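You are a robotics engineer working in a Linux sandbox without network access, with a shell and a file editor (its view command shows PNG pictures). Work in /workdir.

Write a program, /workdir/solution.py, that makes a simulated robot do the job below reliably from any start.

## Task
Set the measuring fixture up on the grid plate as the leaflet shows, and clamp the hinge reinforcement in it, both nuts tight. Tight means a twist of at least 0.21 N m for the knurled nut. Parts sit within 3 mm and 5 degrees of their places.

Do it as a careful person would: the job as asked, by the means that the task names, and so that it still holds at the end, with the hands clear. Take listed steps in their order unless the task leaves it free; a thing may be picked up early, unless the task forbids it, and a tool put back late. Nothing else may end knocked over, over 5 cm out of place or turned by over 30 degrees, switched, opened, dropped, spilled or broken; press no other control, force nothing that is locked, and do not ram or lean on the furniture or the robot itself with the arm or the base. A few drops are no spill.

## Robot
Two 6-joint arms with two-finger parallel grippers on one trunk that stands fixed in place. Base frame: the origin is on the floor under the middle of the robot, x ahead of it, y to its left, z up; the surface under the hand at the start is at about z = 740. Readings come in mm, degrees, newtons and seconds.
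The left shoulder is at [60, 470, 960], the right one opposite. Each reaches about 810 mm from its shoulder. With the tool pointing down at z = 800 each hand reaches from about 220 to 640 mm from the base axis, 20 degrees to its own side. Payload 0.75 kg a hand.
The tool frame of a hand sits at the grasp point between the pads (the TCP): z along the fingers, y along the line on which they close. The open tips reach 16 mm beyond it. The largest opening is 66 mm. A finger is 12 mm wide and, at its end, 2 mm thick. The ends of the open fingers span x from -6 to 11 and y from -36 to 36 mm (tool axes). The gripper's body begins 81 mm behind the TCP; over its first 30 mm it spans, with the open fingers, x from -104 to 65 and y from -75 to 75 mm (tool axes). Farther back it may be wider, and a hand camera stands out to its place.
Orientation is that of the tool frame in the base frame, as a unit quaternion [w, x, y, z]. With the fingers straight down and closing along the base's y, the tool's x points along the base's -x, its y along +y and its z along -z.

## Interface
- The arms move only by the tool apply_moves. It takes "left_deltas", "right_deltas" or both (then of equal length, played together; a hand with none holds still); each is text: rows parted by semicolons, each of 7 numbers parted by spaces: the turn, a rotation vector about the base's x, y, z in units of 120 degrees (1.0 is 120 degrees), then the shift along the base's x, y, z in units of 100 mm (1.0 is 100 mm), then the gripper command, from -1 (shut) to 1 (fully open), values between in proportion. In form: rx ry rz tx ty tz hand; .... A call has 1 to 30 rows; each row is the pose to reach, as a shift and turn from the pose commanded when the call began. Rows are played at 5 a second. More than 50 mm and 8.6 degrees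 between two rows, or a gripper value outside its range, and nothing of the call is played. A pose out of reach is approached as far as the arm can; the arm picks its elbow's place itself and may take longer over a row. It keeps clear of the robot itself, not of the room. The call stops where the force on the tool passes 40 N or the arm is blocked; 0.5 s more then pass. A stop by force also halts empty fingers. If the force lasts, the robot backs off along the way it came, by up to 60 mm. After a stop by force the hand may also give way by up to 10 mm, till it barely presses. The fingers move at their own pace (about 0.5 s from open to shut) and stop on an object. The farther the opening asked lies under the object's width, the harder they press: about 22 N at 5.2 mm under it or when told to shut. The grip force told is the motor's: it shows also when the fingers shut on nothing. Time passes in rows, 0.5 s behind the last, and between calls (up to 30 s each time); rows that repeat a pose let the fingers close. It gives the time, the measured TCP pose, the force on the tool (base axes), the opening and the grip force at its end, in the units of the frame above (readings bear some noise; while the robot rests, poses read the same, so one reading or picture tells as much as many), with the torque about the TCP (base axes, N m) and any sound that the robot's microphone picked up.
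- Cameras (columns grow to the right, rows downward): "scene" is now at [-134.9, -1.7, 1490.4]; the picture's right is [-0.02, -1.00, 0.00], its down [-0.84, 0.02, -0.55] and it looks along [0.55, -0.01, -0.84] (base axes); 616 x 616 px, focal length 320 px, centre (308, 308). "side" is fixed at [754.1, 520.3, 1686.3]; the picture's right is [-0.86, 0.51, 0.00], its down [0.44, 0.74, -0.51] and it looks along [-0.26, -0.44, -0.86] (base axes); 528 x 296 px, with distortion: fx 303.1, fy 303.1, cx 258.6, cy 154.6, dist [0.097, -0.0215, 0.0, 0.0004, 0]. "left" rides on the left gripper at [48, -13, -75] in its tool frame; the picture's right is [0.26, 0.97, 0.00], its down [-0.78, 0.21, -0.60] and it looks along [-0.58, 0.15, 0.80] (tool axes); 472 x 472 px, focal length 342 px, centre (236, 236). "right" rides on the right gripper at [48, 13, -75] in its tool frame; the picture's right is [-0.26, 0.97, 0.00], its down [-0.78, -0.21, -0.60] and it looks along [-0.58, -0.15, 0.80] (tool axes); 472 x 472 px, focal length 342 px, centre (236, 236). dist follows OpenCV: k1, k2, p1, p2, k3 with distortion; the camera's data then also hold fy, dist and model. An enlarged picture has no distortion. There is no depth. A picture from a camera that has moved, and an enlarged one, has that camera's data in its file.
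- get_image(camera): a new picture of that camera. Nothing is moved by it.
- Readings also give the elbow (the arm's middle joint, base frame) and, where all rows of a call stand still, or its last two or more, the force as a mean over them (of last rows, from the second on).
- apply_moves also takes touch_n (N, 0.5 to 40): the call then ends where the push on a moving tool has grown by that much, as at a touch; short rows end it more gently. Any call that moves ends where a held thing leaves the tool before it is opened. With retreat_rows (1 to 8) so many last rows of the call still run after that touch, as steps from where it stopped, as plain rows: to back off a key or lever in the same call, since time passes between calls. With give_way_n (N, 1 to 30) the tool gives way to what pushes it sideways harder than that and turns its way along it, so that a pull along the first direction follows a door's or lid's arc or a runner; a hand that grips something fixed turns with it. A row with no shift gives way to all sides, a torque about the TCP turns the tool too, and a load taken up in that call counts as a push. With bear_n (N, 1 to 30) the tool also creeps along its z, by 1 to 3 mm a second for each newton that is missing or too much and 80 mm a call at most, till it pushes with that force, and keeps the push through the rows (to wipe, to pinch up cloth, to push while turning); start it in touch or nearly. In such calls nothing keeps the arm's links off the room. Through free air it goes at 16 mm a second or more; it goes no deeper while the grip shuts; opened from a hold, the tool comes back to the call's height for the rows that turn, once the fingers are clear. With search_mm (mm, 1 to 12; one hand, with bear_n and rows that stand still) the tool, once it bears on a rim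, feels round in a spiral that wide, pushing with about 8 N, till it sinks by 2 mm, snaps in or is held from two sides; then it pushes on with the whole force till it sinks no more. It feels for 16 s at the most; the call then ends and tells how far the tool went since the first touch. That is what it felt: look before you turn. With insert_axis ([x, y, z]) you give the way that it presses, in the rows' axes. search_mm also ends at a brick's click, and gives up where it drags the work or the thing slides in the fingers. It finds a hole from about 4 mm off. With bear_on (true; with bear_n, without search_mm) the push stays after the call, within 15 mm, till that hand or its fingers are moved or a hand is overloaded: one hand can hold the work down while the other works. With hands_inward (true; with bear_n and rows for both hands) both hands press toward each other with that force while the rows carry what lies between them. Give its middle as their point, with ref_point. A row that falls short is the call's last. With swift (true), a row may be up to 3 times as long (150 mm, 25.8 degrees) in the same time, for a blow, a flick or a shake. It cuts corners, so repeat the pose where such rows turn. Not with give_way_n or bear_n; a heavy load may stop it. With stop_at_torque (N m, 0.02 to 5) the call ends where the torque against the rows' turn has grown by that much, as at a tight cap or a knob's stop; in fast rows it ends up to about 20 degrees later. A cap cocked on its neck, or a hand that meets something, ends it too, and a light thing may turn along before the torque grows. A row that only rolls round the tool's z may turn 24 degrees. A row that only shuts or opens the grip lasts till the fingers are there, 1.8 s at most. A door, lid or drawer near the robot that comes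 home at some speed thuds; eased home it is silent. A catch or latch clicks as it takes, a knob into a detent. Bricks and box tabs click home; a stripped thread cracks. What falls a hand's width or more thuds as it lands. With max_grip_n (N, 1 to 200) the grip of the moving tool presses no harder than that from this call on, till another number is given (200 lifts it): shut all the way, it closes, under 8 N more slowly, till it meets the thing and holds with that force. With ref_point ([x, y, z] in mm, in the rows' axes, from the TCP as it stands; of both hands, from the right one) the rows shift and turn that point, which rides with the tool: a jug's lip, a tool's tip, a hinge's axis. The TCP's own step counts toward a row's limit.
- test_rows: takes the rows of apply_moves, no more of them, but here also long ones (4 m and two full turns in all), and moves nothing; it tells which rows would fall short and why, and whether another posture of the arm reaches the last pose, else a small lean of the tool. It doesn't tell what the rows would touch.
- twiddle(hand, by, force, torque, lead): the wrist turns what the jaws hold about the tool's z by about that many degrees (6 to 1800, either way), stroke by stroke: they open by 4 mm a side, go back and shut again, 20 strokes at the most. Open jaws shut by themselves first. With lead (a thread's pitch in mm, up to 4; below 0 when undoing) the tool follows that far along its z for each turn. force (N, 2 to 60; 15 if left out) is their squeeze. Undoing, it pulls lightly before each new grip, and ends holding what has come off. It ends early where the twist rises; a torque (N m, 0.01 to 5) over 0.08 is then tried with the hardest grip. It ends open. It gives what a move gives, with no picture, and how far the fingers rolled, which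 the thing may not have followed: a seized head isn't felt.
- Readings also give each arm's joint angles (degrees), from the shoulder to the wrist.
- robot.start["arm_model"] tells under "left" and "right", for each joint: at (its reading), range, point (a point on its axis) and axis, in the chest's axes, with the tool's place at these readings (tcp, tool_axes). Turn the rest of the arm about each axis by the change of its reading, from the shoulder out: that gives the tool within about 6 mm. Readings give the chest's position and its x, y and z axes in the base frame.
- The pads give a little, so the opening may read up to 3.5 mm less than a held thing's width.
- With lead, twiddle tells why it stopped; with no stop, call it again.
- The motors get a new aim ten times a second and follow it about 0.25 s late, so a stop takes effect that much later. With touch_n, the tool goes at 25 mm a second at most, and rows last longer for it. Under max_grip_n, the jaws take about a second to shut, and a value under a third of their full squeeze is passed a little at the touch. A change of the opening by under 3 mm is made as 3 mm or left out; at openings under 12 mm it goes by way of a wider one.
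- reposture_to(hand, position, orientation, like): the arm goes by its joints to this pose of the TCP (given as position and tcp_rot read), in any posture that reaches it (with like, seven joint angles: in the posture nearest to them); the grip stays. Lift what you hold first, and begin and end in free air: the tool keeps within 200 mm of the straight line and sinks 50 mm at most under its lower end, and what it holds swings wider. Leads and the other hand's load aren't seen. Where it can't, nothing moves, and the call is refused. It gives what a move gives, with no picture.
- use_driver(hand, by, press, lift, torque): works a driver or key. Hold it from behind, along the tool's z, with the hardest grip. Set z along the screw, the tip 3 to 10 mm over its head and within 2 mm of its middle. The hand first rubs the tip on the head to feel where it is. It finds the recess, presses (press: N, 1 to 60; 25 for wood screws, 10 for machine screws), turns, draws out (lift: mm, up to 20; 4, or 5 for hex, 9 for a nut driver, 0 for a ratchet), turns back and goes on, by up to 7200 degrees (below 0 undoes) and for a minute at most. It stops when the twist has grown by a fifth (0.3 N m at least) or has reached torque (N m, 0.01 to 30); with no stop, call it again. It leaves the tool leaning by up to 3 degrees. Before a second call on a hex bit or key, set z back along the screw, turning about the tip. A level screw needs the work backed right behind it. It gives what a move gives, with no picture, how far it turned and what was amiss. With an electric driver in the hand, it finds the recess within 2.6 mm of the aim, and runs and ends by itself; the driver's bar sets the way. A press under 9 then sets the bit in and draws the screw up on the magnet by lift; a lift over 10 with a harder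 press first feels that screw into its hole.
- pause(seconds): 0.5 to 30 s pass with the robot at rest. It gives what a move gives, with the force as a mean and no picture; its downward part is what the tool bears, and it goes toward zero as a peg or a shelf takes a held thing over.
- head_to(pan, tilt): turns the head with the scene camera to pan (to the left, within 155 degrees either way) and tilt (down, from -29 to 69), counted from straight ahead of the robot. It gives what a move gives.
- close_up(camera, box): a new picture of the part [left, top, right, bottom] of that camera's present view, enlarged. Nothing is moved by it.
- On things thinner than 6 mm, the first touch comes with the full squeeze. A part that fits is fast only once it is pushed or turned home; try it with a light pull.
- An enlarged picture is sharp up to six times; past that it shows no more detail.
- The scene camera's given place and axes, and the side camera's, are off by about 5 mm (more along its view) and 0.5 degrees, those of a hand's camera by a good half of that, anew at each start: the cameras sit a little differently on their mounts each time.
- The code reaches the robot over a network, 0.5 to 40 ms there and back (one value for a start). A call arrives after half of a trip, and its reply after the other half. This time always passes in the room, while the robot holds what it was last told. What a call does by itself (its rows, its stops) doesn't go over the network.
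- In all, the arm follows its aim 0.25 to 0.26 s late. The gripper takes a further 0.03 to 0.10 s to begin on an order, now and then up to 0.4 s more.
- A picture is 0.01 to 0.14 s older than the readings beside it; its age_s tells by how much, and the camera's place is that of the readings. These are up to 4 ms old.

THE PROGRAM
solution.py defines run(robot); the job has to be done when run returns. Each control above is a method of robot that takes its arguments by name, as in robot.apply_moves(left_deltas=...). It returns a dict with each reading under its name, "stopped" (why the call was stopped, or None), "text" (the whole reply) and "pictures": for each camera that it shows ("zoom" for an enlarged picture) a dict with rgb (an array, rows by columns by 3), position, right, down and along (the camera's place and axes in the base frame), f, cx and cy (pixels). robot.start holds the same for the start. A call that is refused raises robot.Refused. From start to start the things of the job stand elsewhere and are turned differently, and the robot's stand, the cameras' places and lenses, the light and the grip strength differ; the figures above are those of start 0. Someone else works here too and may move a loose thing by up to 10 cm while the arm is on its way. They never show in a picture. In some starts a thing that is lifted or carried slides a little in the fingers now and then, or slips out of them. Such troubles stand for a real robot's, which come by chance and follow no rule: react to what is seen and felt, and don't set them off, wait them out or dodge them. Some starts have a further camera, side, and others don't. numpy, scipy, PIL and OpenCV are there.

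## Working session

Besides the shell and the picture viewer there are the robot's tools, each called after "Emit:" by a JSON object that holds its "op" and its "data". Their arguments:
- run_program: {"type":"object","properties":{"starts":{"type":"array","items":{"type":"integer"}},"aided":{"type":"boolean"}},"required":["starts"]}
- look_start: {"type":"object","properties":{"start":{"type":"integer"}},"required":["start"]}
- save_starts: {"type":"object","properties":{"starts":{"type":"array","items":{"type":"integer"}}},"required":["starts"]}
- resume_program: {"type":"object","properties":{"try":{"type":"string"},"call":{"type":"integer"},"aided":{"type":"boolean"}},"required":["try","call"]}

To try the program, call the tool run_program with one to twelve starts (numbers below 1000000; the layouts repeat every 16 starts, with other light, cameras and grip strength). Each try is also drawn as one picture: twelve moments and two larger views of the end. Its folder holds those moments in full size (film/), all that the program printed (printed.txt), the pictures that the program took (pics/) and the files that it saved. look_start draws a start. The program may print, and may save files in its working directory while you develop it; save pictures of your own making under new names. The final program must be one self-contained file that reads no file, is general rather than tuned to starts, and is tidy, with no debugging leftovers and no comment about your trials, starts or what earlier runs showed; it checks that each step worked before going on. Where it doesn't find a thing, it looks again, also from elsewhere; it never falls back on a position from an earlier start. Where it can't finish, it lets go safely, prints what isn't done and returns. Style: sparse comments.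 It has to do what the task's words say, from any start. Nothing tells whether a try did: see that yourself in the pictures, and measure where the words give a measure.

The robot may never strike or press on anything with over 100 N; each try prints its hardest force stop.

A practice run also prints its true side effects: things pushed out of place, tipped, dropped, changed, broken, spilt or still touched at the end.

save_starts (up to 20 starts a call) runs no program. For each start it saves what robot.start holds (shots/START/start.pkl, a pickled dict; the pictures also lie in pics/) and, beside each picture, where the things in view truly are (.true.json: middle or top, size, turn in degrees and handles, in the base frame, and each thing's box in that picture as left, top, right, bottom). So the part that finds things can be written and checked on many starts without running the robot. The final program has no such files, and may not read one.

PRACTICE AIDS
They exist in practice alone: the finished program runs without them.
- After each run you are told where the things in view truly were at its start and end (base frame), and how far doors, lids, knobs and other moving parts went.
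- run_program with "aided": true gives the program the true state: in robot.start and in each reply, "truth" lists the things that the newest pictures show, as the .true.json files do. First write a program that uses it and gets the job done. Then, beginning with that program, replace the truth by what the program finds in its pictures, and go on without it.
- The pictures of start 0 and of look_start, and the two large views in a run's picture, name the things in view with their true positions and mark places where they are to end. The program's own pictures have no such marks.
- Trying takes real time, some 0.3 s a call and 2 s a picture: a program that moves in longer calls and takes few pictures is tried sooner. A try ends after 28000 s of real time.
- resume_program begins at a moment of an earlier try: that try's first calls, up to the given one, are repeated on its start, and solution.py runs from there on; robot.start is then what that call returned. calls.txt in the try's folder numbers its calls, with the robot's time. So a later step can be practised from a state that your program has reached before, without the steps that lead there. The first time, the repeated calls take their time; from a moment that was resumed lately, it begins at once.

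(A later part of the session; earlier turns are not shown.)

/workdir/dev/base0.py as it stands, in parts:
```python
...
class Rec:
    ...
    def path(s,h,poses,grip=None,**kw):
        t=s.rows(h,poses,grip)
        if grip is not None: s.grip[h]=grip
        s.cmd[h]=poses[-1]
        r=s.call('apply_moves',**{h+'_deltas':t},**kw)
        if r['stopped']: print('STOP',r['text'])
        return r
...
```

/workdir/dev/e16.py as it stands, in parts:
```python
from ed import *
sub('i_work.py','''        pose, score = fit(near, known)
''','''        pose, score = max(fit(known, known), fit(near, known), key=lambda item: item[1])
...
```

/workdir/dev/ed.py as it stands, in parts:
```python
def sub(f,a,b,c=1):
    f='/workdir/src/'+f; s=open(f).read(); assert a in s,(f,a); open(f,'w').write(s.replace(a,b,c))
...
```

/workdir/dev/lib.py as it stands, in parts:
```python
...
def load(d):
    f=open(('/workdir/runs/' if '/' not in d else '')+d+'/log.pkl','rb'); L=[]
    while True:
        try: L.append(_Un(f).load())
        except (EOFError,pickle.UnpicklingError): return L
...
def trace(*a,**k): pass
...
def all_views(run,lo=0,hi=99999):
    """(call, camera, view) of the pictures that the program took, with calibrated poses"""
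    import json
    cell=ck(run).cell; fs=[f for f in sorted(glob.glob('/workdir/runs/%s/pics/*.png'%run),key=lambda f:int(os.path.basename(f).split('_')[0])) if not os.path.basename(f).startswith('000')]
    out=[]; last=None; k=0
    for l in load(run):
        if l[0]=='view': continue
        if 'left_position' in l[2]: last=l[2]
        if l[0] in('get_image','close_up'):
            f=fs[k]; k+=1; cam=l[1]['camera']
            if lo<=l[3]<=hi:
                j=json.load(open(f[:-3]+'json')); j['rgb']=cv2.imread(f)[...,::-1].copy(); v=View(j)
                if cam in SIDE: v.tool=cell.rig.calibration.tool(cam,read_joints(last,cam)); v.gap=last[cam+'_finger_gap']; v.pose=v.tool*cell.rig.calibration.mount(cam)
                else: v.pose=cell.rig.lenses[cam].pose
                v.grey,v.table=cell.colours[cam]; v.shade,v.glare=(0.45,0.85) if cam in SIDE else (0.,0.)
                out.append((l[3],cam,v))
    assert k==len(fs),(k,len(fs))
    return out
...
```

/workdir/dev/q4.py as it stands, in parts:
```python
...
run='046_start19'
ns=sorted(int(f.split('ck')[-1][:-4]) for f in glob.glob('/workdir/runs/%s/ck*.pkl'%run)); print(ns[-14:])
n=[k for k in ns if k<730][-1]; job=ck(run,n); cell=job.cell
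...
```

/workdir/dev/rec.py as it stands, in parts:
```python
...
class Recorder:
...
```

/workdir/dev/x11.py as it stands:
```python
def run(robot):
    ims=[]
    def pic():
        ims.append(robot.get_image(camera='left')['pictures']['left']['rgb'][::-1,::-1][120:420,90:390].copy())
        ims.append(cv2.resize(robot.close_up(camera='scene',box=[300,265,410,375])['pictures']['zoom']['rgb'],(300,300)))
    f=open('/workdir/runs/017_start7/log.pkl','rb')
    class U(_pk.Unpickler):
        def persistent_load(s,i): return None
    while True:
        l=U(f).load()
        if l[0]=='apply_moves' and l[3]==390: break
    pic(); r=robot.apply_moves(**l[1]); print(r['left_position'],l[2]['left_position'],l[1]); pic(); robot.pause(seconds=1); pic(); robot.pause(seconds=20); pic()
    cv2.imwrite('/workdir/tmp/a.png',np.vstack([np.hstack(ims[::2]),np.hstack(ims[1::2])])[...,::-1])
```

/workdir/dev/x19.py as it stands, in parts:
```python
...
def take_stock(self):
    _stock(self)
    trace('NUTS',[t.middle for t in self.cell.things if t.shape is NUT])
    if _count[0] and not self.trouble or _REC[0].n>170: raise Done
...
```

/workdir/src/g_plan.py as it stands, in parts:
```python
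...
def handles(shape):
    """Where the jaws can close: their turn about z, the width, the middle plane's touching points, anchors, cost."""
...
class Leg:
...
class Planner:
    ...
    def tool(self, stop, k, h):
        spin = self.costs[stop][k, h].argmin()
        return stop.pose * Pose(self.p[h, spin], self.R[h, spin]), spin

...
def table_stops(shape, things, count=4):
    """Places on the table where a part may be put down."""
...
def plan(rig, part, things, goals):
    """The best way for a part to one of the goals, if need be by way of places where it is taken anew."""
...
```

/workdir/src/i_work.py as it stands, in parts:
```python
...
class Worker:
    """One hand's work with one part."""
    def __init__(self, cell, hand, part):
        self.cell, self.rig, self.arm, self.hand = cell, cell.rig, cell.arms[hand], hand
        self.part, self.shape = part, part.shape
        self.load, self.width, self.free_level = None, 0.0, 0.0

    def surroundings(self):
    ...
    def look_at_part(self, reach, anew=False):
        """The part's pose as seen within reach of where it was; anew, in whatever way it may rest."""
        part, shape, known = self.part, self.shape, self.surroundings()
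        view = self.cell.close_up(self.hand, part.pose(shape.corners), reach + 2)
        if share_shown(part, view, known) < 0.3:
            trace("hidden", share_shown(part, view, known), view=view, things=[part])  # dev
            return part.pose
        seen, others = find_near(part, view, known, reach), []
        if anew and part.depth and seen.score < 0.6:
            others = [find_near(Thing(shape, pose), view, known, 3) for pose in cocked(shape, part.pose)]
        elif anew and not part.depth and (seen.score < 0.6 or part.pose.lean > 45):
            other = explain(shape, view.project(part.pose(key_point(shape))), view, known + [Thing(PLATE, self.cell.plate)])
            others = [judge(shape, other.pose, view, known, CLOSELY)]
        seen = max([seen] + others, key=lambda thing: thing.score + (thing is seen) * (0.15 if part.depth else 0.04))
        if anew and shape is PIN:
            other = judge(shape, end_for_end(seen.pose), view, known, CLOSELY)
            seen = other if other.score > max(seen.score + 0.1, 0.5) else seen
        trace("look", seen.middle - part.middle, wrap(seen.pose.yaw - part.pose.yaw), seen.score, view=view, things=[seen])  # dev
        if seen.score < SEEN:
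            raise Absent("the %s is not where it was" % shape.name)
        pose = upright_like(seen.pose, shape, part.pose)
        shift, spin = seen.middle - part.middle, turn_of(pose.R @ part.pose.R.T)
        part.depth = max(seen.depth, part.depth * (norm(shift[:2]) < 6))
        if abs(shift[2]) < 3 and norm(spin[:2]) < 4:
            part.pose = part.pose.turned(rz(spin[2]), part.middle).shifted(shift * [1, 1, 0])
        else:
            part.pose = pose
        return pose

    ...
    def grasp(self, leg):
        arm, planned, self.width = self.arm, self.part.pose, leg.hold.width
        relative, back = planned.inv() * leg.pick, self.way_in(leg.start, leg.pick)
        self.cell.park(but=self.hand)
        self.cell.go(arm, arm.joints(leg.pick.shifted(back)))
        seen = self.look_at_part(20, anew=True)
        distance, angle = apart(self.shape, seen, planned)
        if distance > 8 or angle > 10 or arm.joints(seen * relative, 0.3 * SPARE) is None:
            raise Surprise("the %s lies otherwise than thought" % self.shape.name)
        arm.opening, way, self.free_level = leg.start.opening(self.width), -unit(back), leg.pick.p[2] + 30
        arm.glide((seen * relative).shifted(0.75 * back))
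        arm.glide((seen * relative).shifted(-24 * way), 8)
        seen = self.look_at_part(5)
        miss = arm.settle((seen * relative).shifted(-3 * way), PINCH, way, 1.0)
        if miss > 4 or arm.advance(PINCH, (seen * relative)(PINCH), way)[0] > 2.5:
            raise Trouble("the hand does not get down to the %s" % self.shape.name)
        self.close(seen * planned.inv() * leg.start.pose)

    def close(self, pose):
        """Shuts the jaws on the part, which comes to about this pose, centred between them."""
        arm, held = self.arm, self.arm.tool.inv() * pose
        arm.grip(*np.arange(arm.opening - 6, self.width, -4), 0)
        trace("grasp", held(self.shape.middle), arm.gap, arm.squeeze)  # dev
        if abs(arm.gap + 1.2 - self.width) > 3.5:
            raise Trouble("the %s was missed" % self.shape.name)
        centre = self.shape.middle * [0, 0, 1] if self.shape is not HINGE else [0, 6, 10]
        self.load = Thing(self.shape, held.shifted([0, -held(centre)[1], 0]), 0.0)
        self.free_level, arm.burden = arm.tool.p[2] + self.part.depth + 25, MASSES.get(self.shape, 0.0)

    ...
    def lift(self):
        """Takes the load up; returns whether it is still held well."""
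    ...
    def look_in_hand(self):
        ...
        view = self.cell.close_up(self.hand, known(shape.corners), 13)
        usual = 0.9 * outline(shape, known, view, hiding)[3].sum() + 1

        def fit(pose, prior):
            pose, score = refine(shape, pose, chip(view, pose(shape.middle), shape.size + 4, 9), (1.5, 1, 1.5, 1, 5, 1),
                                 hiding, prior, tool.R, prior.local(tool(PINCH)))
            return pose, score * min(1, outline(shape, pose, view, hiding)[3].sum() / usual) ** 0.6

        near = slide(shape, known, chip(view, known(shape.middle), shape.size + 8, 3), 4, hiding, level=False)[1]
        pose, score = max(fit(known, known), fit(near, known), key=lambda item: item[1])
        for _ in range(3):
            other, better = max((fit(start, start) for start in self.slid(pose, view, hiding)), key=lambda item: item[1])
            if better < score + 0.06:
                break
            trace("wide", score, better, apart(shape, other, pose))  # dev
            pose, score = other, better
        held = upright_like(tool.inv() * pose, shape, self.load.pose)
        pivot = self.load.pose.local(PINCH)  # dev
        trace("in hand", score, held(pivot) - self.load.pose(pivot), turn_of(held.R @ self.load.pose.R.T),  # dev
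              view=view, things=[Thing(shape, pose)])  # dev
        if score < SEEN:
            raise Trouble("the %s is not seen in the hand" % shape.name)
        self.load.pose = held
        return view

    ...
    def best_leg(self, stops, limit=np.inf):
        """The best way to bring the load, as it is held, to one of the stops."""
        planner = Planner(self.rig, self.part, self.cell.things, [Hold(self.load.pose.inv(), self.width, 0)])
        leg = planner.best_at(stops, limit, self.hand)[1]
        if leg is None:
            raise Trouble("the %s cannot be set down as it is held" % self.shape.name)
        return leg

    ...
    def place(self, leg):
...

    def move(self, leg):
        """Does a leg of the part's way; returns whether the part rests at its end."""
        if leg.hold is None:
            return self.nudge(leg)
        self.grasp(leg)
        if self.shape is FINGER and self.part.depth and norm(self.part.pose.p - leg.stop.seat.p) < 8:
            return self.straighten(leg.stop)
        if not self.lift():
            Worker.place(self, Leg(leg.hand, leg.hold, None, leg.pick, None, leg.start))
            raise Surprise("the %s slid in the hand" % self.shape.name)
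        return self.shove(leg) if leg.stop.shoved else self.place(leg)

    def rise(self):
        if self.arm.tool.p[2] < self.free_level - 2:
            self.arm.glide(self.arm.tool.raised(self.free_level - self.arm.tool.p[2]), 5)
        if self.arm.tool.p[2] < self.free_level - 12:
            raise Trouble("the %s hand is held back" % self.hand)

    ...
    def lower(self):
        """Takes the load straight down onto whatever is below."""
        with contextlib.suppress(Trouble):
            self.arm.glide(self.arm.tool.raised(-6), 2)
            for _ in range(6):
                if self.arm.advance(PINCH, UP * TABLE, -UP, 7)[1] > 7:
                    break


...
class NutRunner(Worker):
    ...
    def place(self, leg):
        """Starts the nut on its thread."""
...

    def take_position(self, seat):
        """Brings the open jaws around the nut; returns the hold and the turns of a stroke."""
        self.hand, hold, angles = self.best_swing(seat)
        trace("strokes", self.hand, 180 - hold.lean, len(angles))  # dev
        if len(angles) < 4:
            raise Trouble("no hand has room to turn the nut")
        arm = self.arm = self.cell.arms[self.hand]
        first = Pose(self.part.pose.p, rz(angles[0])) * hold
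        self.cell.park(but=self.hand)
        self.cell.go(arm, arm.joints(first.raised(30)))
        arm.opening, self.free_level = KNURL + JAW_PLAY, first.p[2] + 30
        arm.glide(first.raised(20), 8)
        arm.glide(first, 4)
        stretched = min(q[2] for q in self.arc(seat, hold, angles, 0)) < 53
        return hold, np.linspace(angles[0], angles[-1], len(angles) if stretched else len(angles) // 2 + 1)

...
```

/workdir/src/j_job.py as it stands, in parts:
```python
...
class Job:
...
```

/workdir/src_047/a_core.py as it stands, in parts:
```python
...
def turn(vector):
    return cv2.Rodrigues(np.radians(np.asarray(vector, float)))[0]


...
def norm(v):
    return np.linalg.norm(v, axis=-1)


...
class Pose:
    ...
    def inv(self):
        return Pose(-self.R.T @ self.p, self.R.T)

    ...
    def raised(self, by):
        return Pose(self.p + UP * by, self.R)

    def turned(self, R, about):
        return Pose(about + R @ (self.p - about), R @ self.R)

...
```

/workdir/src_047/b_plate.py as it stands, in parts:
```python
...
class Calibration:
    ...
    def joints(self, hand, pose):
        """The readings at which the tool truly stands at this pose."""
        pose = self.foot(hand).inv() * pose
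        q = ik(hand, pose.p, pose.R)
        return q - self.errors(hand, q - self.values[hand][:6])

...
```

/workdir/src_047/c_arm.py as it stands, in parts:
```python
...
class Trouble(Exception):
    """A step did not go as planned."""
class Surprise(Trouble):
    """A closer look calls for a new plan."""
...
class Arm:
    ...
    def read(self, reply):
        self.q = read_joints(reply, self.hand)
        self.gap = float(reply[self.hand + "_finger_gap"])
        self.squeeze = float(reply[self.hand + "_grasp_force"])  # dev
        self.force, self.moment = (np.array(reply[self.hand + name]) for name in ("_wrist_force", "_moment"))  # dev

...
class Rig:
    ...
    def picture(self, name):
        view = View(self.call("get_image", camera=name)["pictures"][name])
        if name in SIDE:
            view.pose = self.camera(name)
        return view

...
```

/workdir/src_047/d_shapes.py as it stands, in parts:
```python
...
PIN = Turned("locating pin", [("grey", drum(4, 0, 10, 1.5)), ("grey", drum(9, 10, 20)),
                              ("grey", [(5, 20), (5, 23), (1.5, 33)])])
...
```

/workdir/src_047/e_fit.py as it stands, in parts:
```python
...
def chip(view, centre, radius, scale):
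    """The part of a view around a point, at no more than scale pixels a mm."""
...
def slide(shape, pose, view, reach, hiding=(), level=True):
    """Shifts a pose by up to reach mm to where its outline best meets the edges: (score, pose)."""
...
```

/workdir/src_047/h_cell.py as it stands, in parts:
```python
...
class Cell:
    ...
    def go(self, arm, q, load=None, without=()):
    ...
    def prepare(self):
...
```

```bash
cd /workdir; cat > dev/mont.py <<'E'
import cv2,numpy as np,glob,os,json,sys
d='/workdir/runs/%s/'%sys.argv[1]; lo,hi,step=int(sys.argv[2]),int(sys.argv[3]),int(sys.argv[4]); S=int(os.environ.get('S',150)); C=int(os.environ.get('C',10))
calls=[l.split() for l in open(d+'calls.txt') if l[0].isdigit()]
pc=[int(c[0]) for c in calls if c[-1] in('close_up','get_image')]
fs=[f for f in sorted(glob.glob(d+'pics/*.png'),key=lambda f:int(os.path.basename(f).split('_')[0])) if not os.path.basename(f).startswith('000')]
ims=[]
for n,f in zip(pc,fs):
    j=json.load(open(f[:-4]+'.json'))
    if lo<=n<=hi and (j['position'][0]>0)!=bool(os.environ.get('HEAD')):
        im=cv2.imread(f); k=S/max(im.shape[:2]); im=cv2.resize(im,None,fx=k,fy=k,interpolation=cv2.INTER_AREA)
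        if j['down'][2]>0: im=im[::-1,::-1]
        M=np.zeros((S,S,3),np.uint8); M[:im.shape[0],:im.shape[1]]=(255*(im/255.)**.75); cv2.putText(M,'%d %d,%d'%(n,*j['position'][:2]),(2,11),0,.36,(0,255,255),1); ims.append(M)
ims=ims[::step]; ims+=[ims[0]*0]*(-len(ims)%C)
cv2.imwrite('/workdir/tmp/a.png',np.vstack([np.hstack(ims[k:k+C]) for k in range(0,len(ims),C)])); print(len(ims))
E
S=140 C=11 python3 dev/mont.py 050_start73 330 723 1
```

```text
88
```

View /workdir/tmp/a.png

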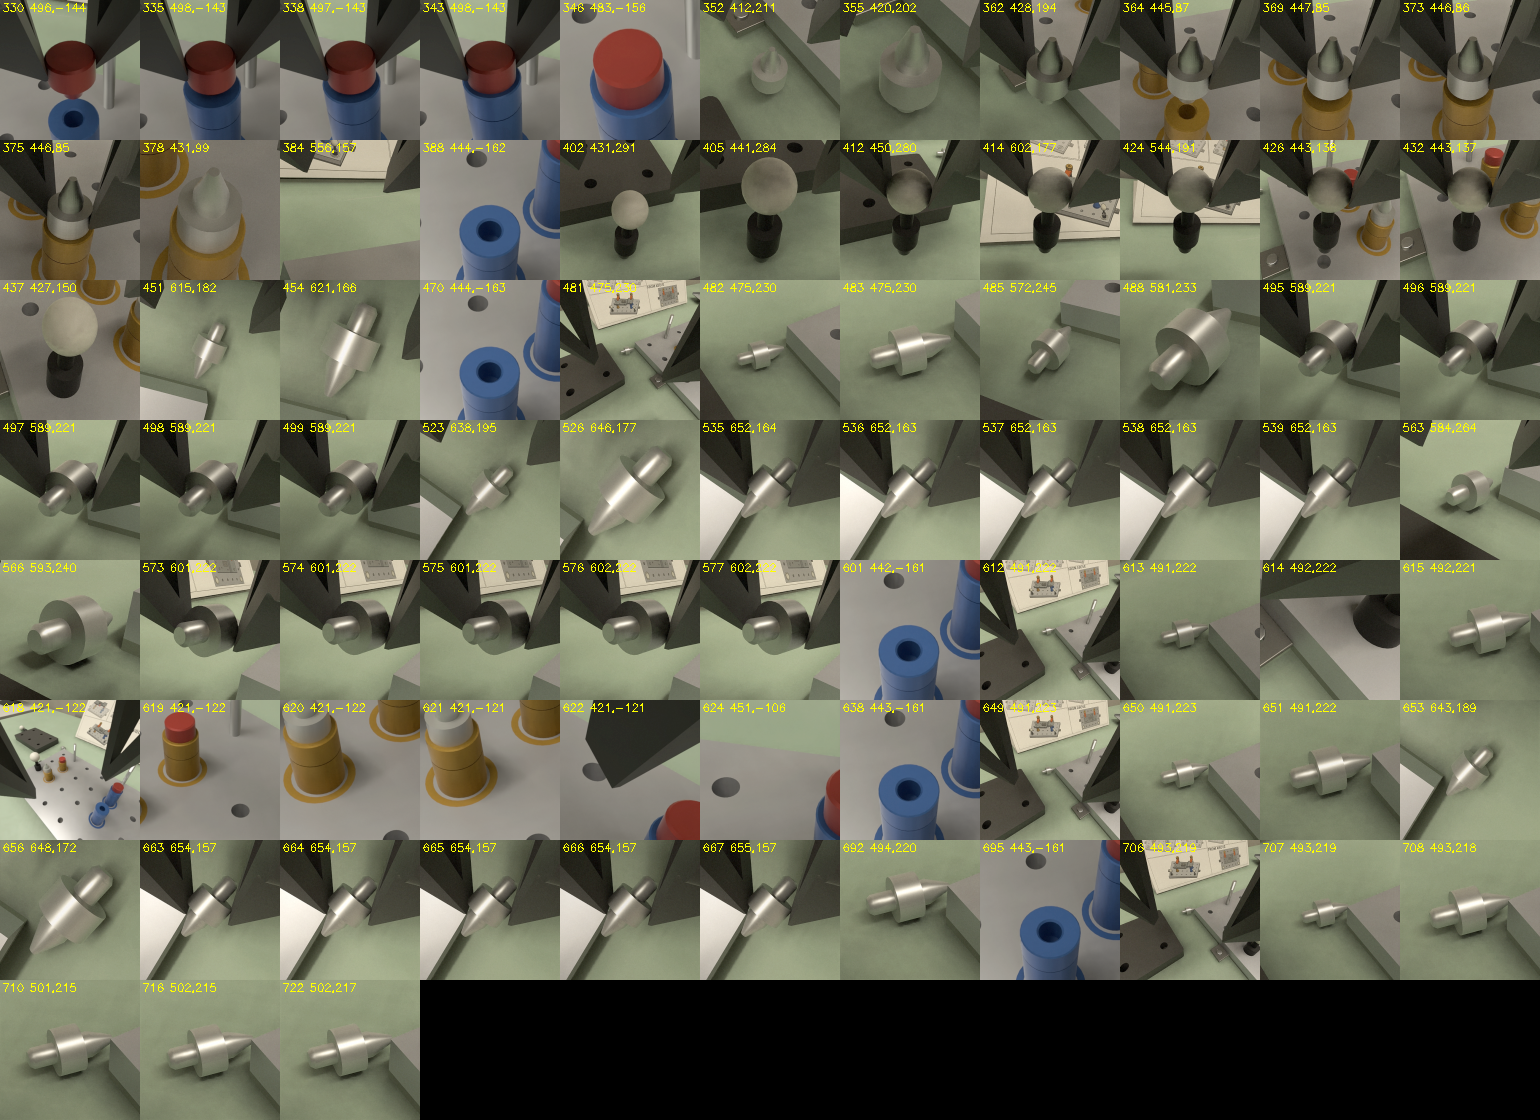

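```bash
cd /workdir; python3 - <<'E'
import glob,re
for f in sorted(glob.glob('runs/0[34]*/trace.txt')):
    L=open(f).read().splitlines()
    for i,l in enumerate(L):
        if '=====' in l and 'shove' not in l and 'hindrance' not in l and abs(float(l.split()[-1]) if re.match(r'-?[\d.]+$',l.split()[-1]) else 0)>0:
            nx=[x for x in L[i+1:i+16]]
            g=next((k for k,x in enumerate(nx) if ' grasp ' in x or '=====' in x),None)
            if g is None or '=====' in nx[g]: continue
            ih=next((x for x in nx[g:] if 'in hand' in x or 'TROUBLE' in x),'')
            print(f[5:16],l.split()[0],' '.join(l.split()[3:5]),'skew',l.split()[-1],'gap',nx[g].split()[-2],'|',' '.join(ih.split()[2:])[:60])
E
```

```text
040_start22 345 locating pin skew 1.18 gap 16.40 | in hand 0.71 [2.3 -0.02 -0.8] [0.1 2.1 -0.05]
040_start22 376 rest pad skew 1.45 gap 16.40 | in hand 0.77 [0.6 0.08 -0.02] [0.3 0.05 -0.1]
040_start22 409 rest pad skew 3.69 gap 16.40 | in hand 0.81 [-0.3 -0.03 -0.8] [0.6 -0.6 -0.5]
040_start22 440 locating pin skew 1.18 gap 16.60 | in hand 0.70 [2.0 -0.07 -1.2] [-0.6 0.2 0.2]
040_start22 469 rest pad skew 3.69 gap 16.40 | in hand 0.84 [-0.7 0.01 -1.2] [0.02 -0.2 -0.01]
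040_start22 499 rest pad skew 3.69 gap 16.40 | in hand 0.37 [-1.8 0.3 -2.5] [-0.08 4.9 0.08]
040_start22 646 locating pin skew 1.18 gap 16.40 | in hand 0.70 [1.0 -0.1 -1.0] [-1.2 0.5 0.4]
040_start22 673 locating pin skew 1.18 gap 16.40 | in hand 0.71 [1.7 0.07 -1.0] [0.7 0.9 -0.3]
040_start22 700 locating pin skew 1.18 gap 16.40 | in hand 0.68 [2.3 0.2 -0.8] [1.8 0.03 -0.6]
040_start22 728 rest pad skew 1.45 gap 16.40 | in hand 0.77 [1.5 0.02 -1.3] [-0.5 -0.6 0.2]
040_start22 759 rest pad skew 1.45 gap 16.40 | in hand 0.79 [1.8 0.05 -0.3] [0.01 0.3 -0.00]
040_start22 784 rest pad skew 1.45 gap 16.40 | in hand 0.82 [3.6 0.1 -2.2] [0.07 -13.3 0.01]
040_start22 815 rest pad skew 3.72 gap 16.40 | in hand 0.81 [0.04 -0.04 -0.8] [0.2 -0.1 -0.1]
040_start22 843 rest pad skew 3.72 gap 16.40 | in hand 0.81 [-0.2 -0.09 -0.5] [-0.2 -0.1 0.1]
040_start22 882 locating pin skew 1.18 gap 16.40 | in hand 0.58 [-4.1 -0.00 -2.4] [0.08 12.5 -0.06]
040_start22 907 locating pin skew 1.18 gap 16.40 | in hand 0.68 [1.4 0.04 -0.5] [0.2 0.5 -0.08]
040_start22 934 rest pad skew 3.72 gap 16.40 | in hand 0.84 [0.9 -0.03 -0.8] [0.3 0.1 -0.3]
040_start22 966 rest pad skew 3.72 gap 16.40 | in hand 0.81 [0.6 -0.1 -0.6] [-0.3 -0.06 0.3]
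040_start22 1000 rest pad skew 3.72 gap 16.40 | in hand 0.84 [0.6 -0.04 -0.8] [0.09 -0.2 -0.08]
040_start22 1029 rest pad skew 3.72 gap 16.40 | in hand 0.83 [-0.3 -0.07 -1.0] [0.02 0.06 -0.02]
040_start22 1060 rest pad skew 1.45 gap 16.40 | in hand 0.78 [1.4 0.06 -0.7] [-0.02 -0.06 0.01]
040_start22 1089 rest pad skew 1.45 gap 16.40 | in hand 0.78 [-0.05 0.06 -0.4] [0.5 -0.2 -0.2]
040_start22 1126 locating pin skew 1.18 gap 16.40 | in hand 0.71 [0.1 -0.04 -0.9] [-0.5 0.7 0.2]
040_start22 1153 rest pad skew 1.45 gap 16.40 | in hand 0.79 [2.1 0.05 -0.6] [0.01 -0.3 -0.01]
040_start22 1188 rest pad skew 1.45 gap 16.40 | in hand 0.78 [1.7 0.06 -0.3] [-0.01 0.3 0.01]
040_start22 1214 locating pin skew 1.18 gap 16.40 | in hand 0.70 [1.9 0.01 -0.9] [-0.1 0.6 0.04]
040_start22 1245 rest pad skew 1.45 gap 16.40 | in hand 0.76 [0.6 0.07 -0.7] [0.2 0.2 -0.07]
040_start22 1271 locating pin skew 1.18 gap 16.40 | in hand 0.67 [-0.7 -0.03 -1.3] [-0.4 -0.5 0.1]
040_start22 1304 locating pin skew 1.18 gap 16.40 | in hand 0.70 [2.1 -0.01 -1.1] [-0.2 0.2 0.07]
040_start22 1331 locating pin skew 1.18 gap 16.40 | in hand 0.66 [-0.04 0.02 -0.9] [0.2 -0.01 -0.08]
040_start22 1363 locating pin skew 2.08 gap 16.40 | in hand 0.81 [-0.6 0.05 -1.0] [0.7 0.6 -0.5]
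040_start22 1395 locating pin skew 2.08 gap 16.40 | in hand 0.82 [0.05 0.03 -0.3] [0.6 0.8 -0.4]
040_start22 1481 locating pin skew 1.18 gap 16.40 | in hand 0.69 [1.3 0.02 -0.8] [0.07 0.3 -0.03]
040_start22 1509 rest pad skew 3.72 gap 16.40 | in hand 0.82 [-0.7 -0.03 -1.2] [0.1 -0.2 -0.1]
040_start22 1542 rest pad skew 1.45 gap 16.40 | in hand 0.77 [1.9 0.05 -0.9] [0.03 0.4 -0.01]
040_start22 1686 locating pin skew 1.18 gap 16.40 | in hand 0.63 [1.1 0.04 -0.8] [0.3 0.3 -0.1]
040_start22 1714 rest pad skew 3.72 gap 16.40 | in hand 0.81 [0.06 -0.07 -1.2] [0.01 -0.1 -0.01]
040_start22 1747 rest pad skew 1.45 gap 16.40 | in hand 0.78 [0.9 0.07 -0.5] [0.2 0.1 -0.09]
040_start22 1782 rest pad skew 3.72 gap 16.40 | in hand 0.83 [-0.4 -0.08 -1.2] [0.07 0.01 -0.06]
040_start22 1819 rest pad skew 1.45 gap 16.40 | in hand 0.75 [1.2 0.04 -0.8] [-0.08 -0.1 0.03]
040_start22 1858 rest pad skew 1.45 gap 16.40 | in hand 0.76 [0.3 0.1 -0.6] [0.6 0.4 -0.2]
040_start22 1894 rest pad skew 3.72 gap 16.40 | in hand 0.81 [0.2 -0.04 -0.5] [-0.3 -0.2 0.2]
040_start5/ 379 rest pad skew 2.52 gap 16.40 | in hand 0.76 [-0.9 -0.04 1.3] [-0.4 1.0 0.2]
040_start5/ 404 locating pin skew 1.34 gap 16.40 | in hand 0.79 [2.6 0.06 -1.0] [0.9 2.5 -0.3]
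040_start5/ 620 rest pad skew 2.52 gap 16.40 | in hand 0.81 [1.4 -0.06 -0.3] [-0.4 0.04 0.2]
040_start5/ 645 locating pin skew 1.17 gap 16.40 | in hand 0.74 [0.2 0.06 -0.5] [0.2 0.2 -0.06]
040_start5/ 669 locating pin skew 1.17 gap 16.40 | in hand 0.75 [1.1 0.02 -0.1] [0.09 0.3 -0.03]
040_start5/ 697 locating pin skew 1.17 gap 16.40 | in hand 0.72 [1.3 -0.05 -0.6] [-0.4 0.3 0.1]
040_start5/ 737 rest pad skew 1.83 gap 16.40 | in hand 0.88 [1.0 0.05 -0.6] [0.3 -0.3 -0.1]
040_start5/ 766 locating pin skew 1.17 gap 16.40 | in hand 0.73 [0.3 0.04 -0.3] [0.2 0.2 -0.07]
040_start5/ 791 rest pad skew 1.83 gap 16.40 | in hand 0.85 [1.8 0.01 -0.6] [0.9 -0.6 -0.3]
040_start5/ 819 locating pin skew 1.17 gap 16.40 | in hand 0.72 [0.2 0.02 -0.3] [-0.2 0.2 0.07]
040_start5/ 862 rest pad skew 1.83 gap 16.40 | in hand 0.90 [1.8 -0.00 -0.05] [-0.02 0.3 0.01]
040_start5/ 886 rest pad skew 1.83 gap 16.40 | in hand 0.88 [0.3 0.00 -0.9] [0.1 -0.3 -0.05]
040_start5/ 913 locating pin skew 1.17 gap 16.40 | in hand 0.73 [0.3 0.1 -0.4] [0.7 0.1 -0.3]
040_start5/ 942 locating pin skew 1.17 gap 16.40 | in hand 0.72 [1.3 -0.06 -0.8] [-0.4 0.3 0.1]
040_start5/ 1027 locating pin skew 1.17 gap 16.40 | in hand 0.71 [1.6 0.04 0.00] [0.1 0.4 -0.05]
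040_start5/ 1055 rest pad skew 1.83 gap 16.40 | in hand 0.88 [2.2 -0.01 -0.3] [0.04 0.3 -0.01]
040_start5/ 1125 locating pin skew 1.17 gap 16.40 | in hand 0.69 [0.6 0.1 -0.3] [0.9 0.4 -0.3]
040_start5/ 1152 rest pad skew 2.52 gap 16.40 | in hand 0.74 [-0.5 -0.02 0.4] [0.2 0.2 -0.09]
040_start5/ 1180 locating pin skew 1.17 gap 16.40 | in hand 0.72 [1.5 0.04 -0.1] [0.1 0.2 -0.05]
040_start5/ 1212 locating pin skew 1.17 gap 16.40 | in hand 0.72 [0.6 0.04 -0.5] [0.2 0.2 -0.07]
040_start5/ 1245 rest pad skew 2.52 gap 16.40 | in hand 0.76 [0.2 0.09 -0.2] [1.3 0.9 -0.7]
040_start5/ 1274 locating pin skew 1.17 gap 16.40 | in hand 0.76 [1.4 0.02 -0.3] [-0.01 0.4 0.01]
040_start5/ 1306 rest pad skew 2.52 gap 16.40 | in hand 0.79 [-0.3 -0.08 0.8] [0.09 0.3 -0.05]
040_start5/ 1332 locating pin skew 1.17 gap 16.40 | in hand 0.74 [1.5 0.04 -0.2] [0.3 0.6 -0.09]
040_start5/ 1366 locating pin skew 1.17 gap 16.40 | in hand 0.71 [1.1 0.03 -0.5] [0.1 0.2 -0.05]
040_start5/ 1396 locating pin skew 1.17 gap 16.40 | in hand 0.76 [-0.2 0.02 -0.8] [0.07 5.0 -0.01]
040_start5/ 1427 rest pad skew 2.52 gap 16.40 | in hand 0.83 [-1.3 0.02 2.1] [0.2 6.5 -0.1]
040_start5/ 1461 rest pad skew 2.52 gap 16.40 | in hand 0.79 [1.0 -0.02 -0.1] [-0.2 0.4 0.1]
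040_start5/ 1498 rest pad skew 2.52 gap 16.40 | in hand 0.75 [1.3 0.02 0.05] [0.03 0.00 -0.02]
040_start5/ 1525 locating pin skew 1.17 gap 16.40 | in hand 0.71 [1.8 0.02 0.05] [0.2 0.3 -0.06]
040_start5/ 1555 rest pad skew 2.52 gap 16.40 | in hand 0.80 [1.0 -0.07 0.08] [-0.4 1.5 0.3]
040_start5/ 1582 rest pad skew 2.52 gap 16.40 | in hand 0.77 [-0.1 -0.09 0.7] [-0.8 0.6 0.5]
040_start5/ 1611 rest pad skew 2.52 gap 16.40 | in hand 0.81 [-1.2 -0.1 1.2] [-0.8 0.01 0.4]
040_start5/ 1636 rest pad skew 2.52 gap 16.40 | in hand 0.81 [1.2 0.03 0.1] [0.07 -0.04 -0.04]
040_start5/ 1661 locating pin skew 1.17 gap 16.40 | in hand 0.69 [2.2 -0.05 -0.4] [-0.6 0.7 0.2]
040_start5/ 1696 rest pad skew 2.52 gap 16.40 | in hand 0.75 [-0.2 0.01 0.6] [0.1 0.2 -0.06]
040_start5/ 1730 rest pad skew 2.52 gap 16.40 | in hand 0.78 [2.2 0.04 -0.1] [0.07 0.5 -0.04]
040_start5/ 1759 rest pad skew 2.52 gap 16.40 | in hand 0.76 [-0.2 -0.05 0.9] [-0.7 0.4 0.4]
040_start5/ 1792 rest pad skew 2.52 gap 16.40 | in hand 0.81 [0.5 0.07 1.5] [-0.4 0.1 0.2]
040_start5/ 1817 locating pin skew 1.17 gap 16.40 | in hand 0.68 [1.9 0.01 0.06] [-0.1 0.1 0.05]
041_start42 479 hinge reinforcement skew 12 gap 23.50 | TROUBLE the right hand was stopped
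041_start43 159 blue column skew 12 gap 20.80 | in hand 0.85 [-1.7 -0.04 0.6] [-0.8 0.1 -1.3]
043_start45 511 clamp finger skew 12 gap 21.20 | in hand 0.87 [-2.2 0.2 -1.6] [0.2 -0.06 -0.1]
043_start45 555 clamp finger skew -22 gap 20.90 | in hand 0.82 [-3.0 0.02 4.8] [0.6 -0.05 -0.02]
043_start52 440 hinge reinforcement skew -12 gap 23.50 | in hand 0.68 [1.7 -0.07 2.4] [-1.4 -0.2 -1.0]
047_start58 516 hinge reinforcement skew 12 gap 23.70 | in hand 0.65 [-0.2 -0.03 -0.00] [-0.7 0.8 -0.7]
047_start59 533 clamp finger skew -12 gap 20.90 | in hand 0.94 [1.9 0.3 2.1] [0.8 -0.1 -0.06]
```

```bash
cd /workdir; python3 - <<'E'
import cv2,numpy as np,glob
ims=[]
for s in range(68,80):
    if s==73: continue
    fs=sorted(glob.glob('/workdir/runs/050_start%d/pics/*.png'%s),key=lambda f:int(f.split('/')[-1].split('_')[0]))
    import json
    best=None
    for f in fs[::-1][:12]:
        j=json.load(open(f[:-4]+'.json'))
        if j['position'][0]<0 and (best is None or abs(j['right'][0])<.2): 
            im=cv2.imread(f)
            best=best or f
    im=cv2.imread('/workdir/runs/050_start%d/film.png'%s)
    print(s,[ (f.split('/')[-1][:4],round(json.load(open(f[:-4]+'.json'))['f'])) for f in fs[-5:]])
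E
```

```text
68 [('1248', 479), ('1254', 1011), ('1257', 980), ('1258', 1089), ('1259', 981)]
69 [('1296', 529), ('1301', 996), ('1303', 1018), ('1304', 1121), ('1305', 1005)]
70 [('1286', 508), ('1291', 912), ('1293', 985), ('1294', 1087), ('1295', 974)]
71 [('1069', 454), ('1074', 786), ('1077', 1007), ('1078', 1110), ('1079', 997)]
72 [('1237', 495), ('1243', 898), ('1245', 986), ('1246', 1106), ('1247', 1006)]
74 [('1277', 491), ('1282', 872), ('1284', 992), ('1285', 1106), ('1286', 1003)]
75 [('1124', 632), ('1130', 1312), ('1133', 990), ('1134', 1108), ('1135', 1006)]
76 [('1183', 492), ('1190', 838), ('1192', 990), ('1193', 1097), ('1194', 986)]
77 [('1778', 500), ('1785', 908), ('1787', 972), ('1788', 1085), ('1789', 982)]
78 [('1350', 630), ('1355', 1311), ('1357', 997), ('1358', 1103), ('1359', 992)]
79 [('1258', 446), ('1263', 848), ('1266', 982), ('1267', 1090), ('1268', 982)]
```

```bash
cd /workdir; cat > dev/ends.py <<'E'
import cv2,numpy as np,glob,json,sys,os
ims=[]
for d in sorted(glob.glob('/workdir/runs/%s_start*'%sys.argv[1]),key=lambda d:int(d.split('start')[-1])):
    fs=sorted(glob.glob(d+'/pics/*.png'),key=lambda f:int(os.path.basename(f).split('_')[0]))[-4:]
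    best=None
    for f in fs:
        j=json.load(open(f[:-4]+'.json'))
        if j['position'][0]>0: continue
        im=cv2.imread(f); R=np.array([j['right'],j['down'],j['along']])
        hsv=cv2.cvtColor(im,cv2.COLOR_BGR2HSV); m=(hsv[...,0]>100)&(hsv[...,0]<125)&(hsv[...,1]>90)
        X=R@(np.array([530,0,800])-j['position']); v=j['cy']+j['f']*X[1]/X[2]; m[:int(max(v-45,0))]=0
        if m.sum()>50:
            u=np.median(np.nonzero(m)[1])-80; k=j['f']/1000; c=min(u,im.shape[1]-u)
            if best is None or c>best[0]: best=(c,cv2.warpAffine(im,np.array([[1.15/k,0,200-u*1.15/k],[0,1.15/k,105-v*1.15/k]]),(400,250),flags=cv2.INTER_CUBIC))
    im=(255*(best[1]/255.)**.75).astype(np.uint8) if best else np.zeros((250,400,3),np.uint8)
    cv2.putText(im,d.split('start')[-1],(3,18),0,.6,(0,255,255),2); ims.append(im)
ims+=[ims[0]*0]*(-len(ims)%4)
cv2.imwrite('/workdir/tmp/a.png',np.vstack([np.hstack(ims[k:k+4]) for k in range(0,len(ims),4)]))
E
python3 dev/ends.py 050
```

```text
(no output)
```

View /workdir/tmp/a.png

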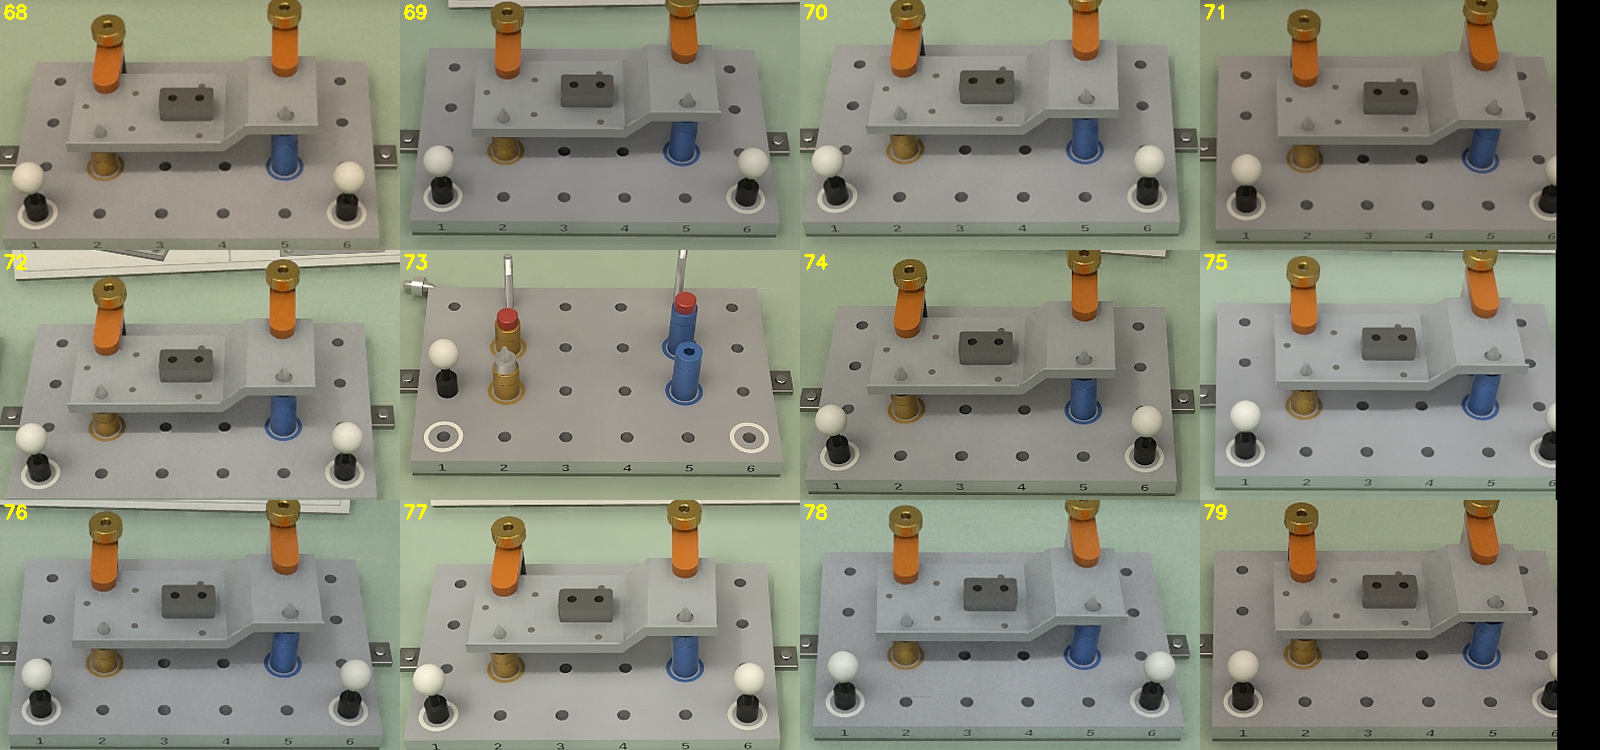

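```bash
cd /workdir; cp -r src src_050; cd dev; cat > e20.py <<'E'
from ed import *
f='i_work.py'
sub(f,'''        self.load, self.width, self.free_level = None, 0.0, 0.0
''','''        self.load, self.askew, self.width, self.free_level = None, [], 0.0, 0.0
''')
sub(f,'''        self.close(seen * planned.inv() * leg.start.pose)

    def close(self, pose):
        """Shuts the jaws on the part, which comes to about this pose, centred between them."""
''','''        self.close(seen * planned.inv() * leg.start.pose, leg.start.skew)

    def close(self, pose, skew):
        """Shuts the jaws on the part, which comes to about this pose, centred between them, or stays askew."""
''')
sub(f,'''        if abs(arm.gap + 1.2 - self.width) > 3.5:
            raise Trouble("the %s was missed" % self.shape.name)
        centre''','''        if not -3.5 < arm.gap + 1.2 - self.width < 3.5 + abs(skew) / 15:
            raise Trouble("the %s was missed" % self.shape.name)
        centre''')
sub(f,'''        self.free_level, arm.burden = arm.tool.p[2] + self.part.depth + 25''','''        pivot = self.load.pose(handles(self.shape)[0][2].mean(0))
        self.askew = [self.load.pose.turned(turn(-share * skew * arm.tool.R[2]), pivot)
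                      for share in np.linspace(0, 1.2, 1 + int(abs(skew) / 3))[1:]]
        self.free_level, arm.burden = arm.tool.p[2] + self.part.depth + 25''')
sub(f,'''        near = slide(shape, known, chip(view, known(shape.middle), shape.size + 8, 3), 4, hiding, level=False)[1]
        pose, score = max(fit(known, known), fit(near, known), key=lambda item: item[1])
''','''        part, priors = chip(view, known(shape.middle), shape.size + 8, 3), [known] + [tool * pose for pose in self.askew]
        pose, score = max((fit(start, prior) for prior in priors
                           for start in (prior, slide(shape, prior, part, 4, hiding, level=False)[1])), key=lambda item: item[1])
''')
sub(f,'''        self.load.pose = held
        return view''','''        self.load.pose, self.askew = held, []
        return view''')
sub(f,'''    def move(self, leg):''','''    def leg_aside(self):
        """The way to a free place on the table where the load rests as it did before."""
        stops = table_stops(self.shape, self.cell.things, 8)
        return self.best_leg([stop for stop in stops if abs(stop.pose.lean - self.part.pose.lean) < 30])

    def move(self, leg):''')
sub(f,'''        if not self.lift():
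            Worker.place(self, Leg(leg.hand, leg.hold, None, leg.pick, None, leg.start))
            raise Surprise("the %s slid in the hand" % self.shape.name)
''','''        if not self.lift():
            Worker.place(self, Leg(leg.hand, leg.hold, None, leg.pick, None, leg.start))
            raise Surprise("the %s slid in the hand" % self.shape.name)
        if leg.start.skew and isinstance(self.shape, Turned) and abs(self.load.pose.R[1, 2]) > 0.1:
            Worker.place(self, self.leg_aside())
            raise Surprise("the %s sat askew in the hand" % self.shape.name)
''')
sub(f,'''        """Takes the load straight down onto whatever is below."""
''','''        """Takes the load straight down onto whatever is below, but not where it was so badly taken."""
        with contextlib.suppress(Trouble):
            if norm((self.arm.tool.p - self.part.middle)[:2]) < 40:
                self.rise()
                self.cell.go(self.arm, self.arm.joints(self.leg_aside().place.raised(25)), self.load, [self.part])
''')
E
python3 e20.py; grep -n "def turned" -A4 ../src/a_core.py; grep -n "^def lying" -A8 ../src/*.py; grep -n "def go" -A14 ../src/h_cell.py; grep -n "def forget" -A5 ../src/h_cell.py; cat > x21.py <<'E'
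import os as _os
_rng=np.random.default_rng(int.from_bytes(_os.urandom(3),'big'))
_starts=starts_of; _look=Worker.look_in_hand; _mode=dict(blind=False,skew=0)
def starts_of(part,things):
    out=_starts(part,things); sk=[s for s in out if s.skew==_mode['skew']]
    return sk or out
def look_in_hand(self):
    if _mode['blind']: raise Trouble('blind')
    v=_look(self); trace('ASKEW',np.degrees(np.arcsin(self.load.pose.R[1,2]))); return v
Worker.look_in_hand=look_in_hand
def run(robot):
    robot=Recorder(robot); job=Job(robot); cell=job.cell; cell.prepare(); rig=job.rig
    for k in range(4):
        part=next(t for t in cell.things if t.shape is PIN and 45<t.pose.lean<135)
        _mode.update(skew=int(_rng.choice([-30,-22,-12,12,22,30])),blind=k==2)
        w=plan(rig,part,cell.things,[s for s in table_stops(PIN,cell.things,8) if s.pose.lean>45])
        if not w.legs or w.blockers: trace('NOWAY',_mode); continue
        leg=w.legs[0]; trace('WANT',_mode,leg.start.skew,leg.hand,180-leg.pick.lean,part.middle)
        job.worker=Worker(cell,leg.hand,part)
        try: job.worker.move(leg)
        except Trouble as t: job.trouble=t; trace('TROUBLE',str(t))
        job.take_stock()
        trace('AFTER',[(t.middle,t.pose.lean) for t in cell.things if t.shape is PIN])
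E
cd ..; python3 dev/build.py rec.py x21.py
```

```text
101:    def turned(self, R, about):
102-        return Pose(about + R @ (self.p - about), R @ self.R)
103-
104-    def nudged(self, v):
105-        """Moved by a shift v[:3] and a turn v[3:], both in its own axes."""
../src/f_find.py:79:def lying(shape):
../src/f_find.py-80-    return ry(85.6 if shape is SPHERE else 90)
../src/f_find.py-81-
../src/f_find.py-82-
../src/f_find.py-83-def stances(shape):
../src/f_find.py-84-    """The ways in which a part can rest on a flat top."""
../src/f_find.py-85-    if shape is HINGE:
../src/f_find.py-86-        return [rz(yaw) for yaw in range(0, 360, 6)]
../src/f_find.py-87-    if shape is FINGER:
50:    def go(self, arm, q, load=None, without=()):
51-        for pace in (24 if load else 40, 5, 2):
52-            start = arm.q
53-            if not arm.follow(route(arm, q, self.others(*without), load, pace)):
54-                return
55-            if not arm.drags(start, q):
56-                break
57-        raise Trouble("the %s arm was stopped on its way" % arm.hand)
58-
59-    def park(self, but=None):
60-        for hand, arm in self.arms.items():
61-            if hand != but and abs(arm.q - PARK[hand]).max() > 4:
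62-                try:
63-                    self.go(arm, PARK[hand])
64-                except Trouble:
--
141:    def gone(self, thing, views):
142-        """Whether the views show that a thing is no longer in its place."""
143-        known, view = self.others(thing), best_view(views, thing.middle)
144-        if thing.vouched or share_shown(thing, view, [other for other in known if other.distance(thing.middle) < 400]) < 0.5:
145-            return False
146-        seen = judge(thing.shape, thing.pose, view, known)
147-        return seen.score < 0.22 or norm(seen.middle - thing.middle) > 9
148-
149-    def forget(self, thing):
150-        self.things = self.others(thing)
151-
152-    def survey(self):
153-        """Looks over the whole table from the head, and finds what is missing or has moved."""
154-        views = self.tiles()
155-        for thing in [thing for thing in self.things if thing.shape in (*PARTS, *RACKS) and self.gone(thing, views)]:
149:    def forget(self, thing):
150-        self.things = self.others(thing)
151-
152-    def survey(self):
153-        """Looks over the whole table from the head, and finds what is missing or has moved."""
154-        views = self.tiles()
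2988 lines
```

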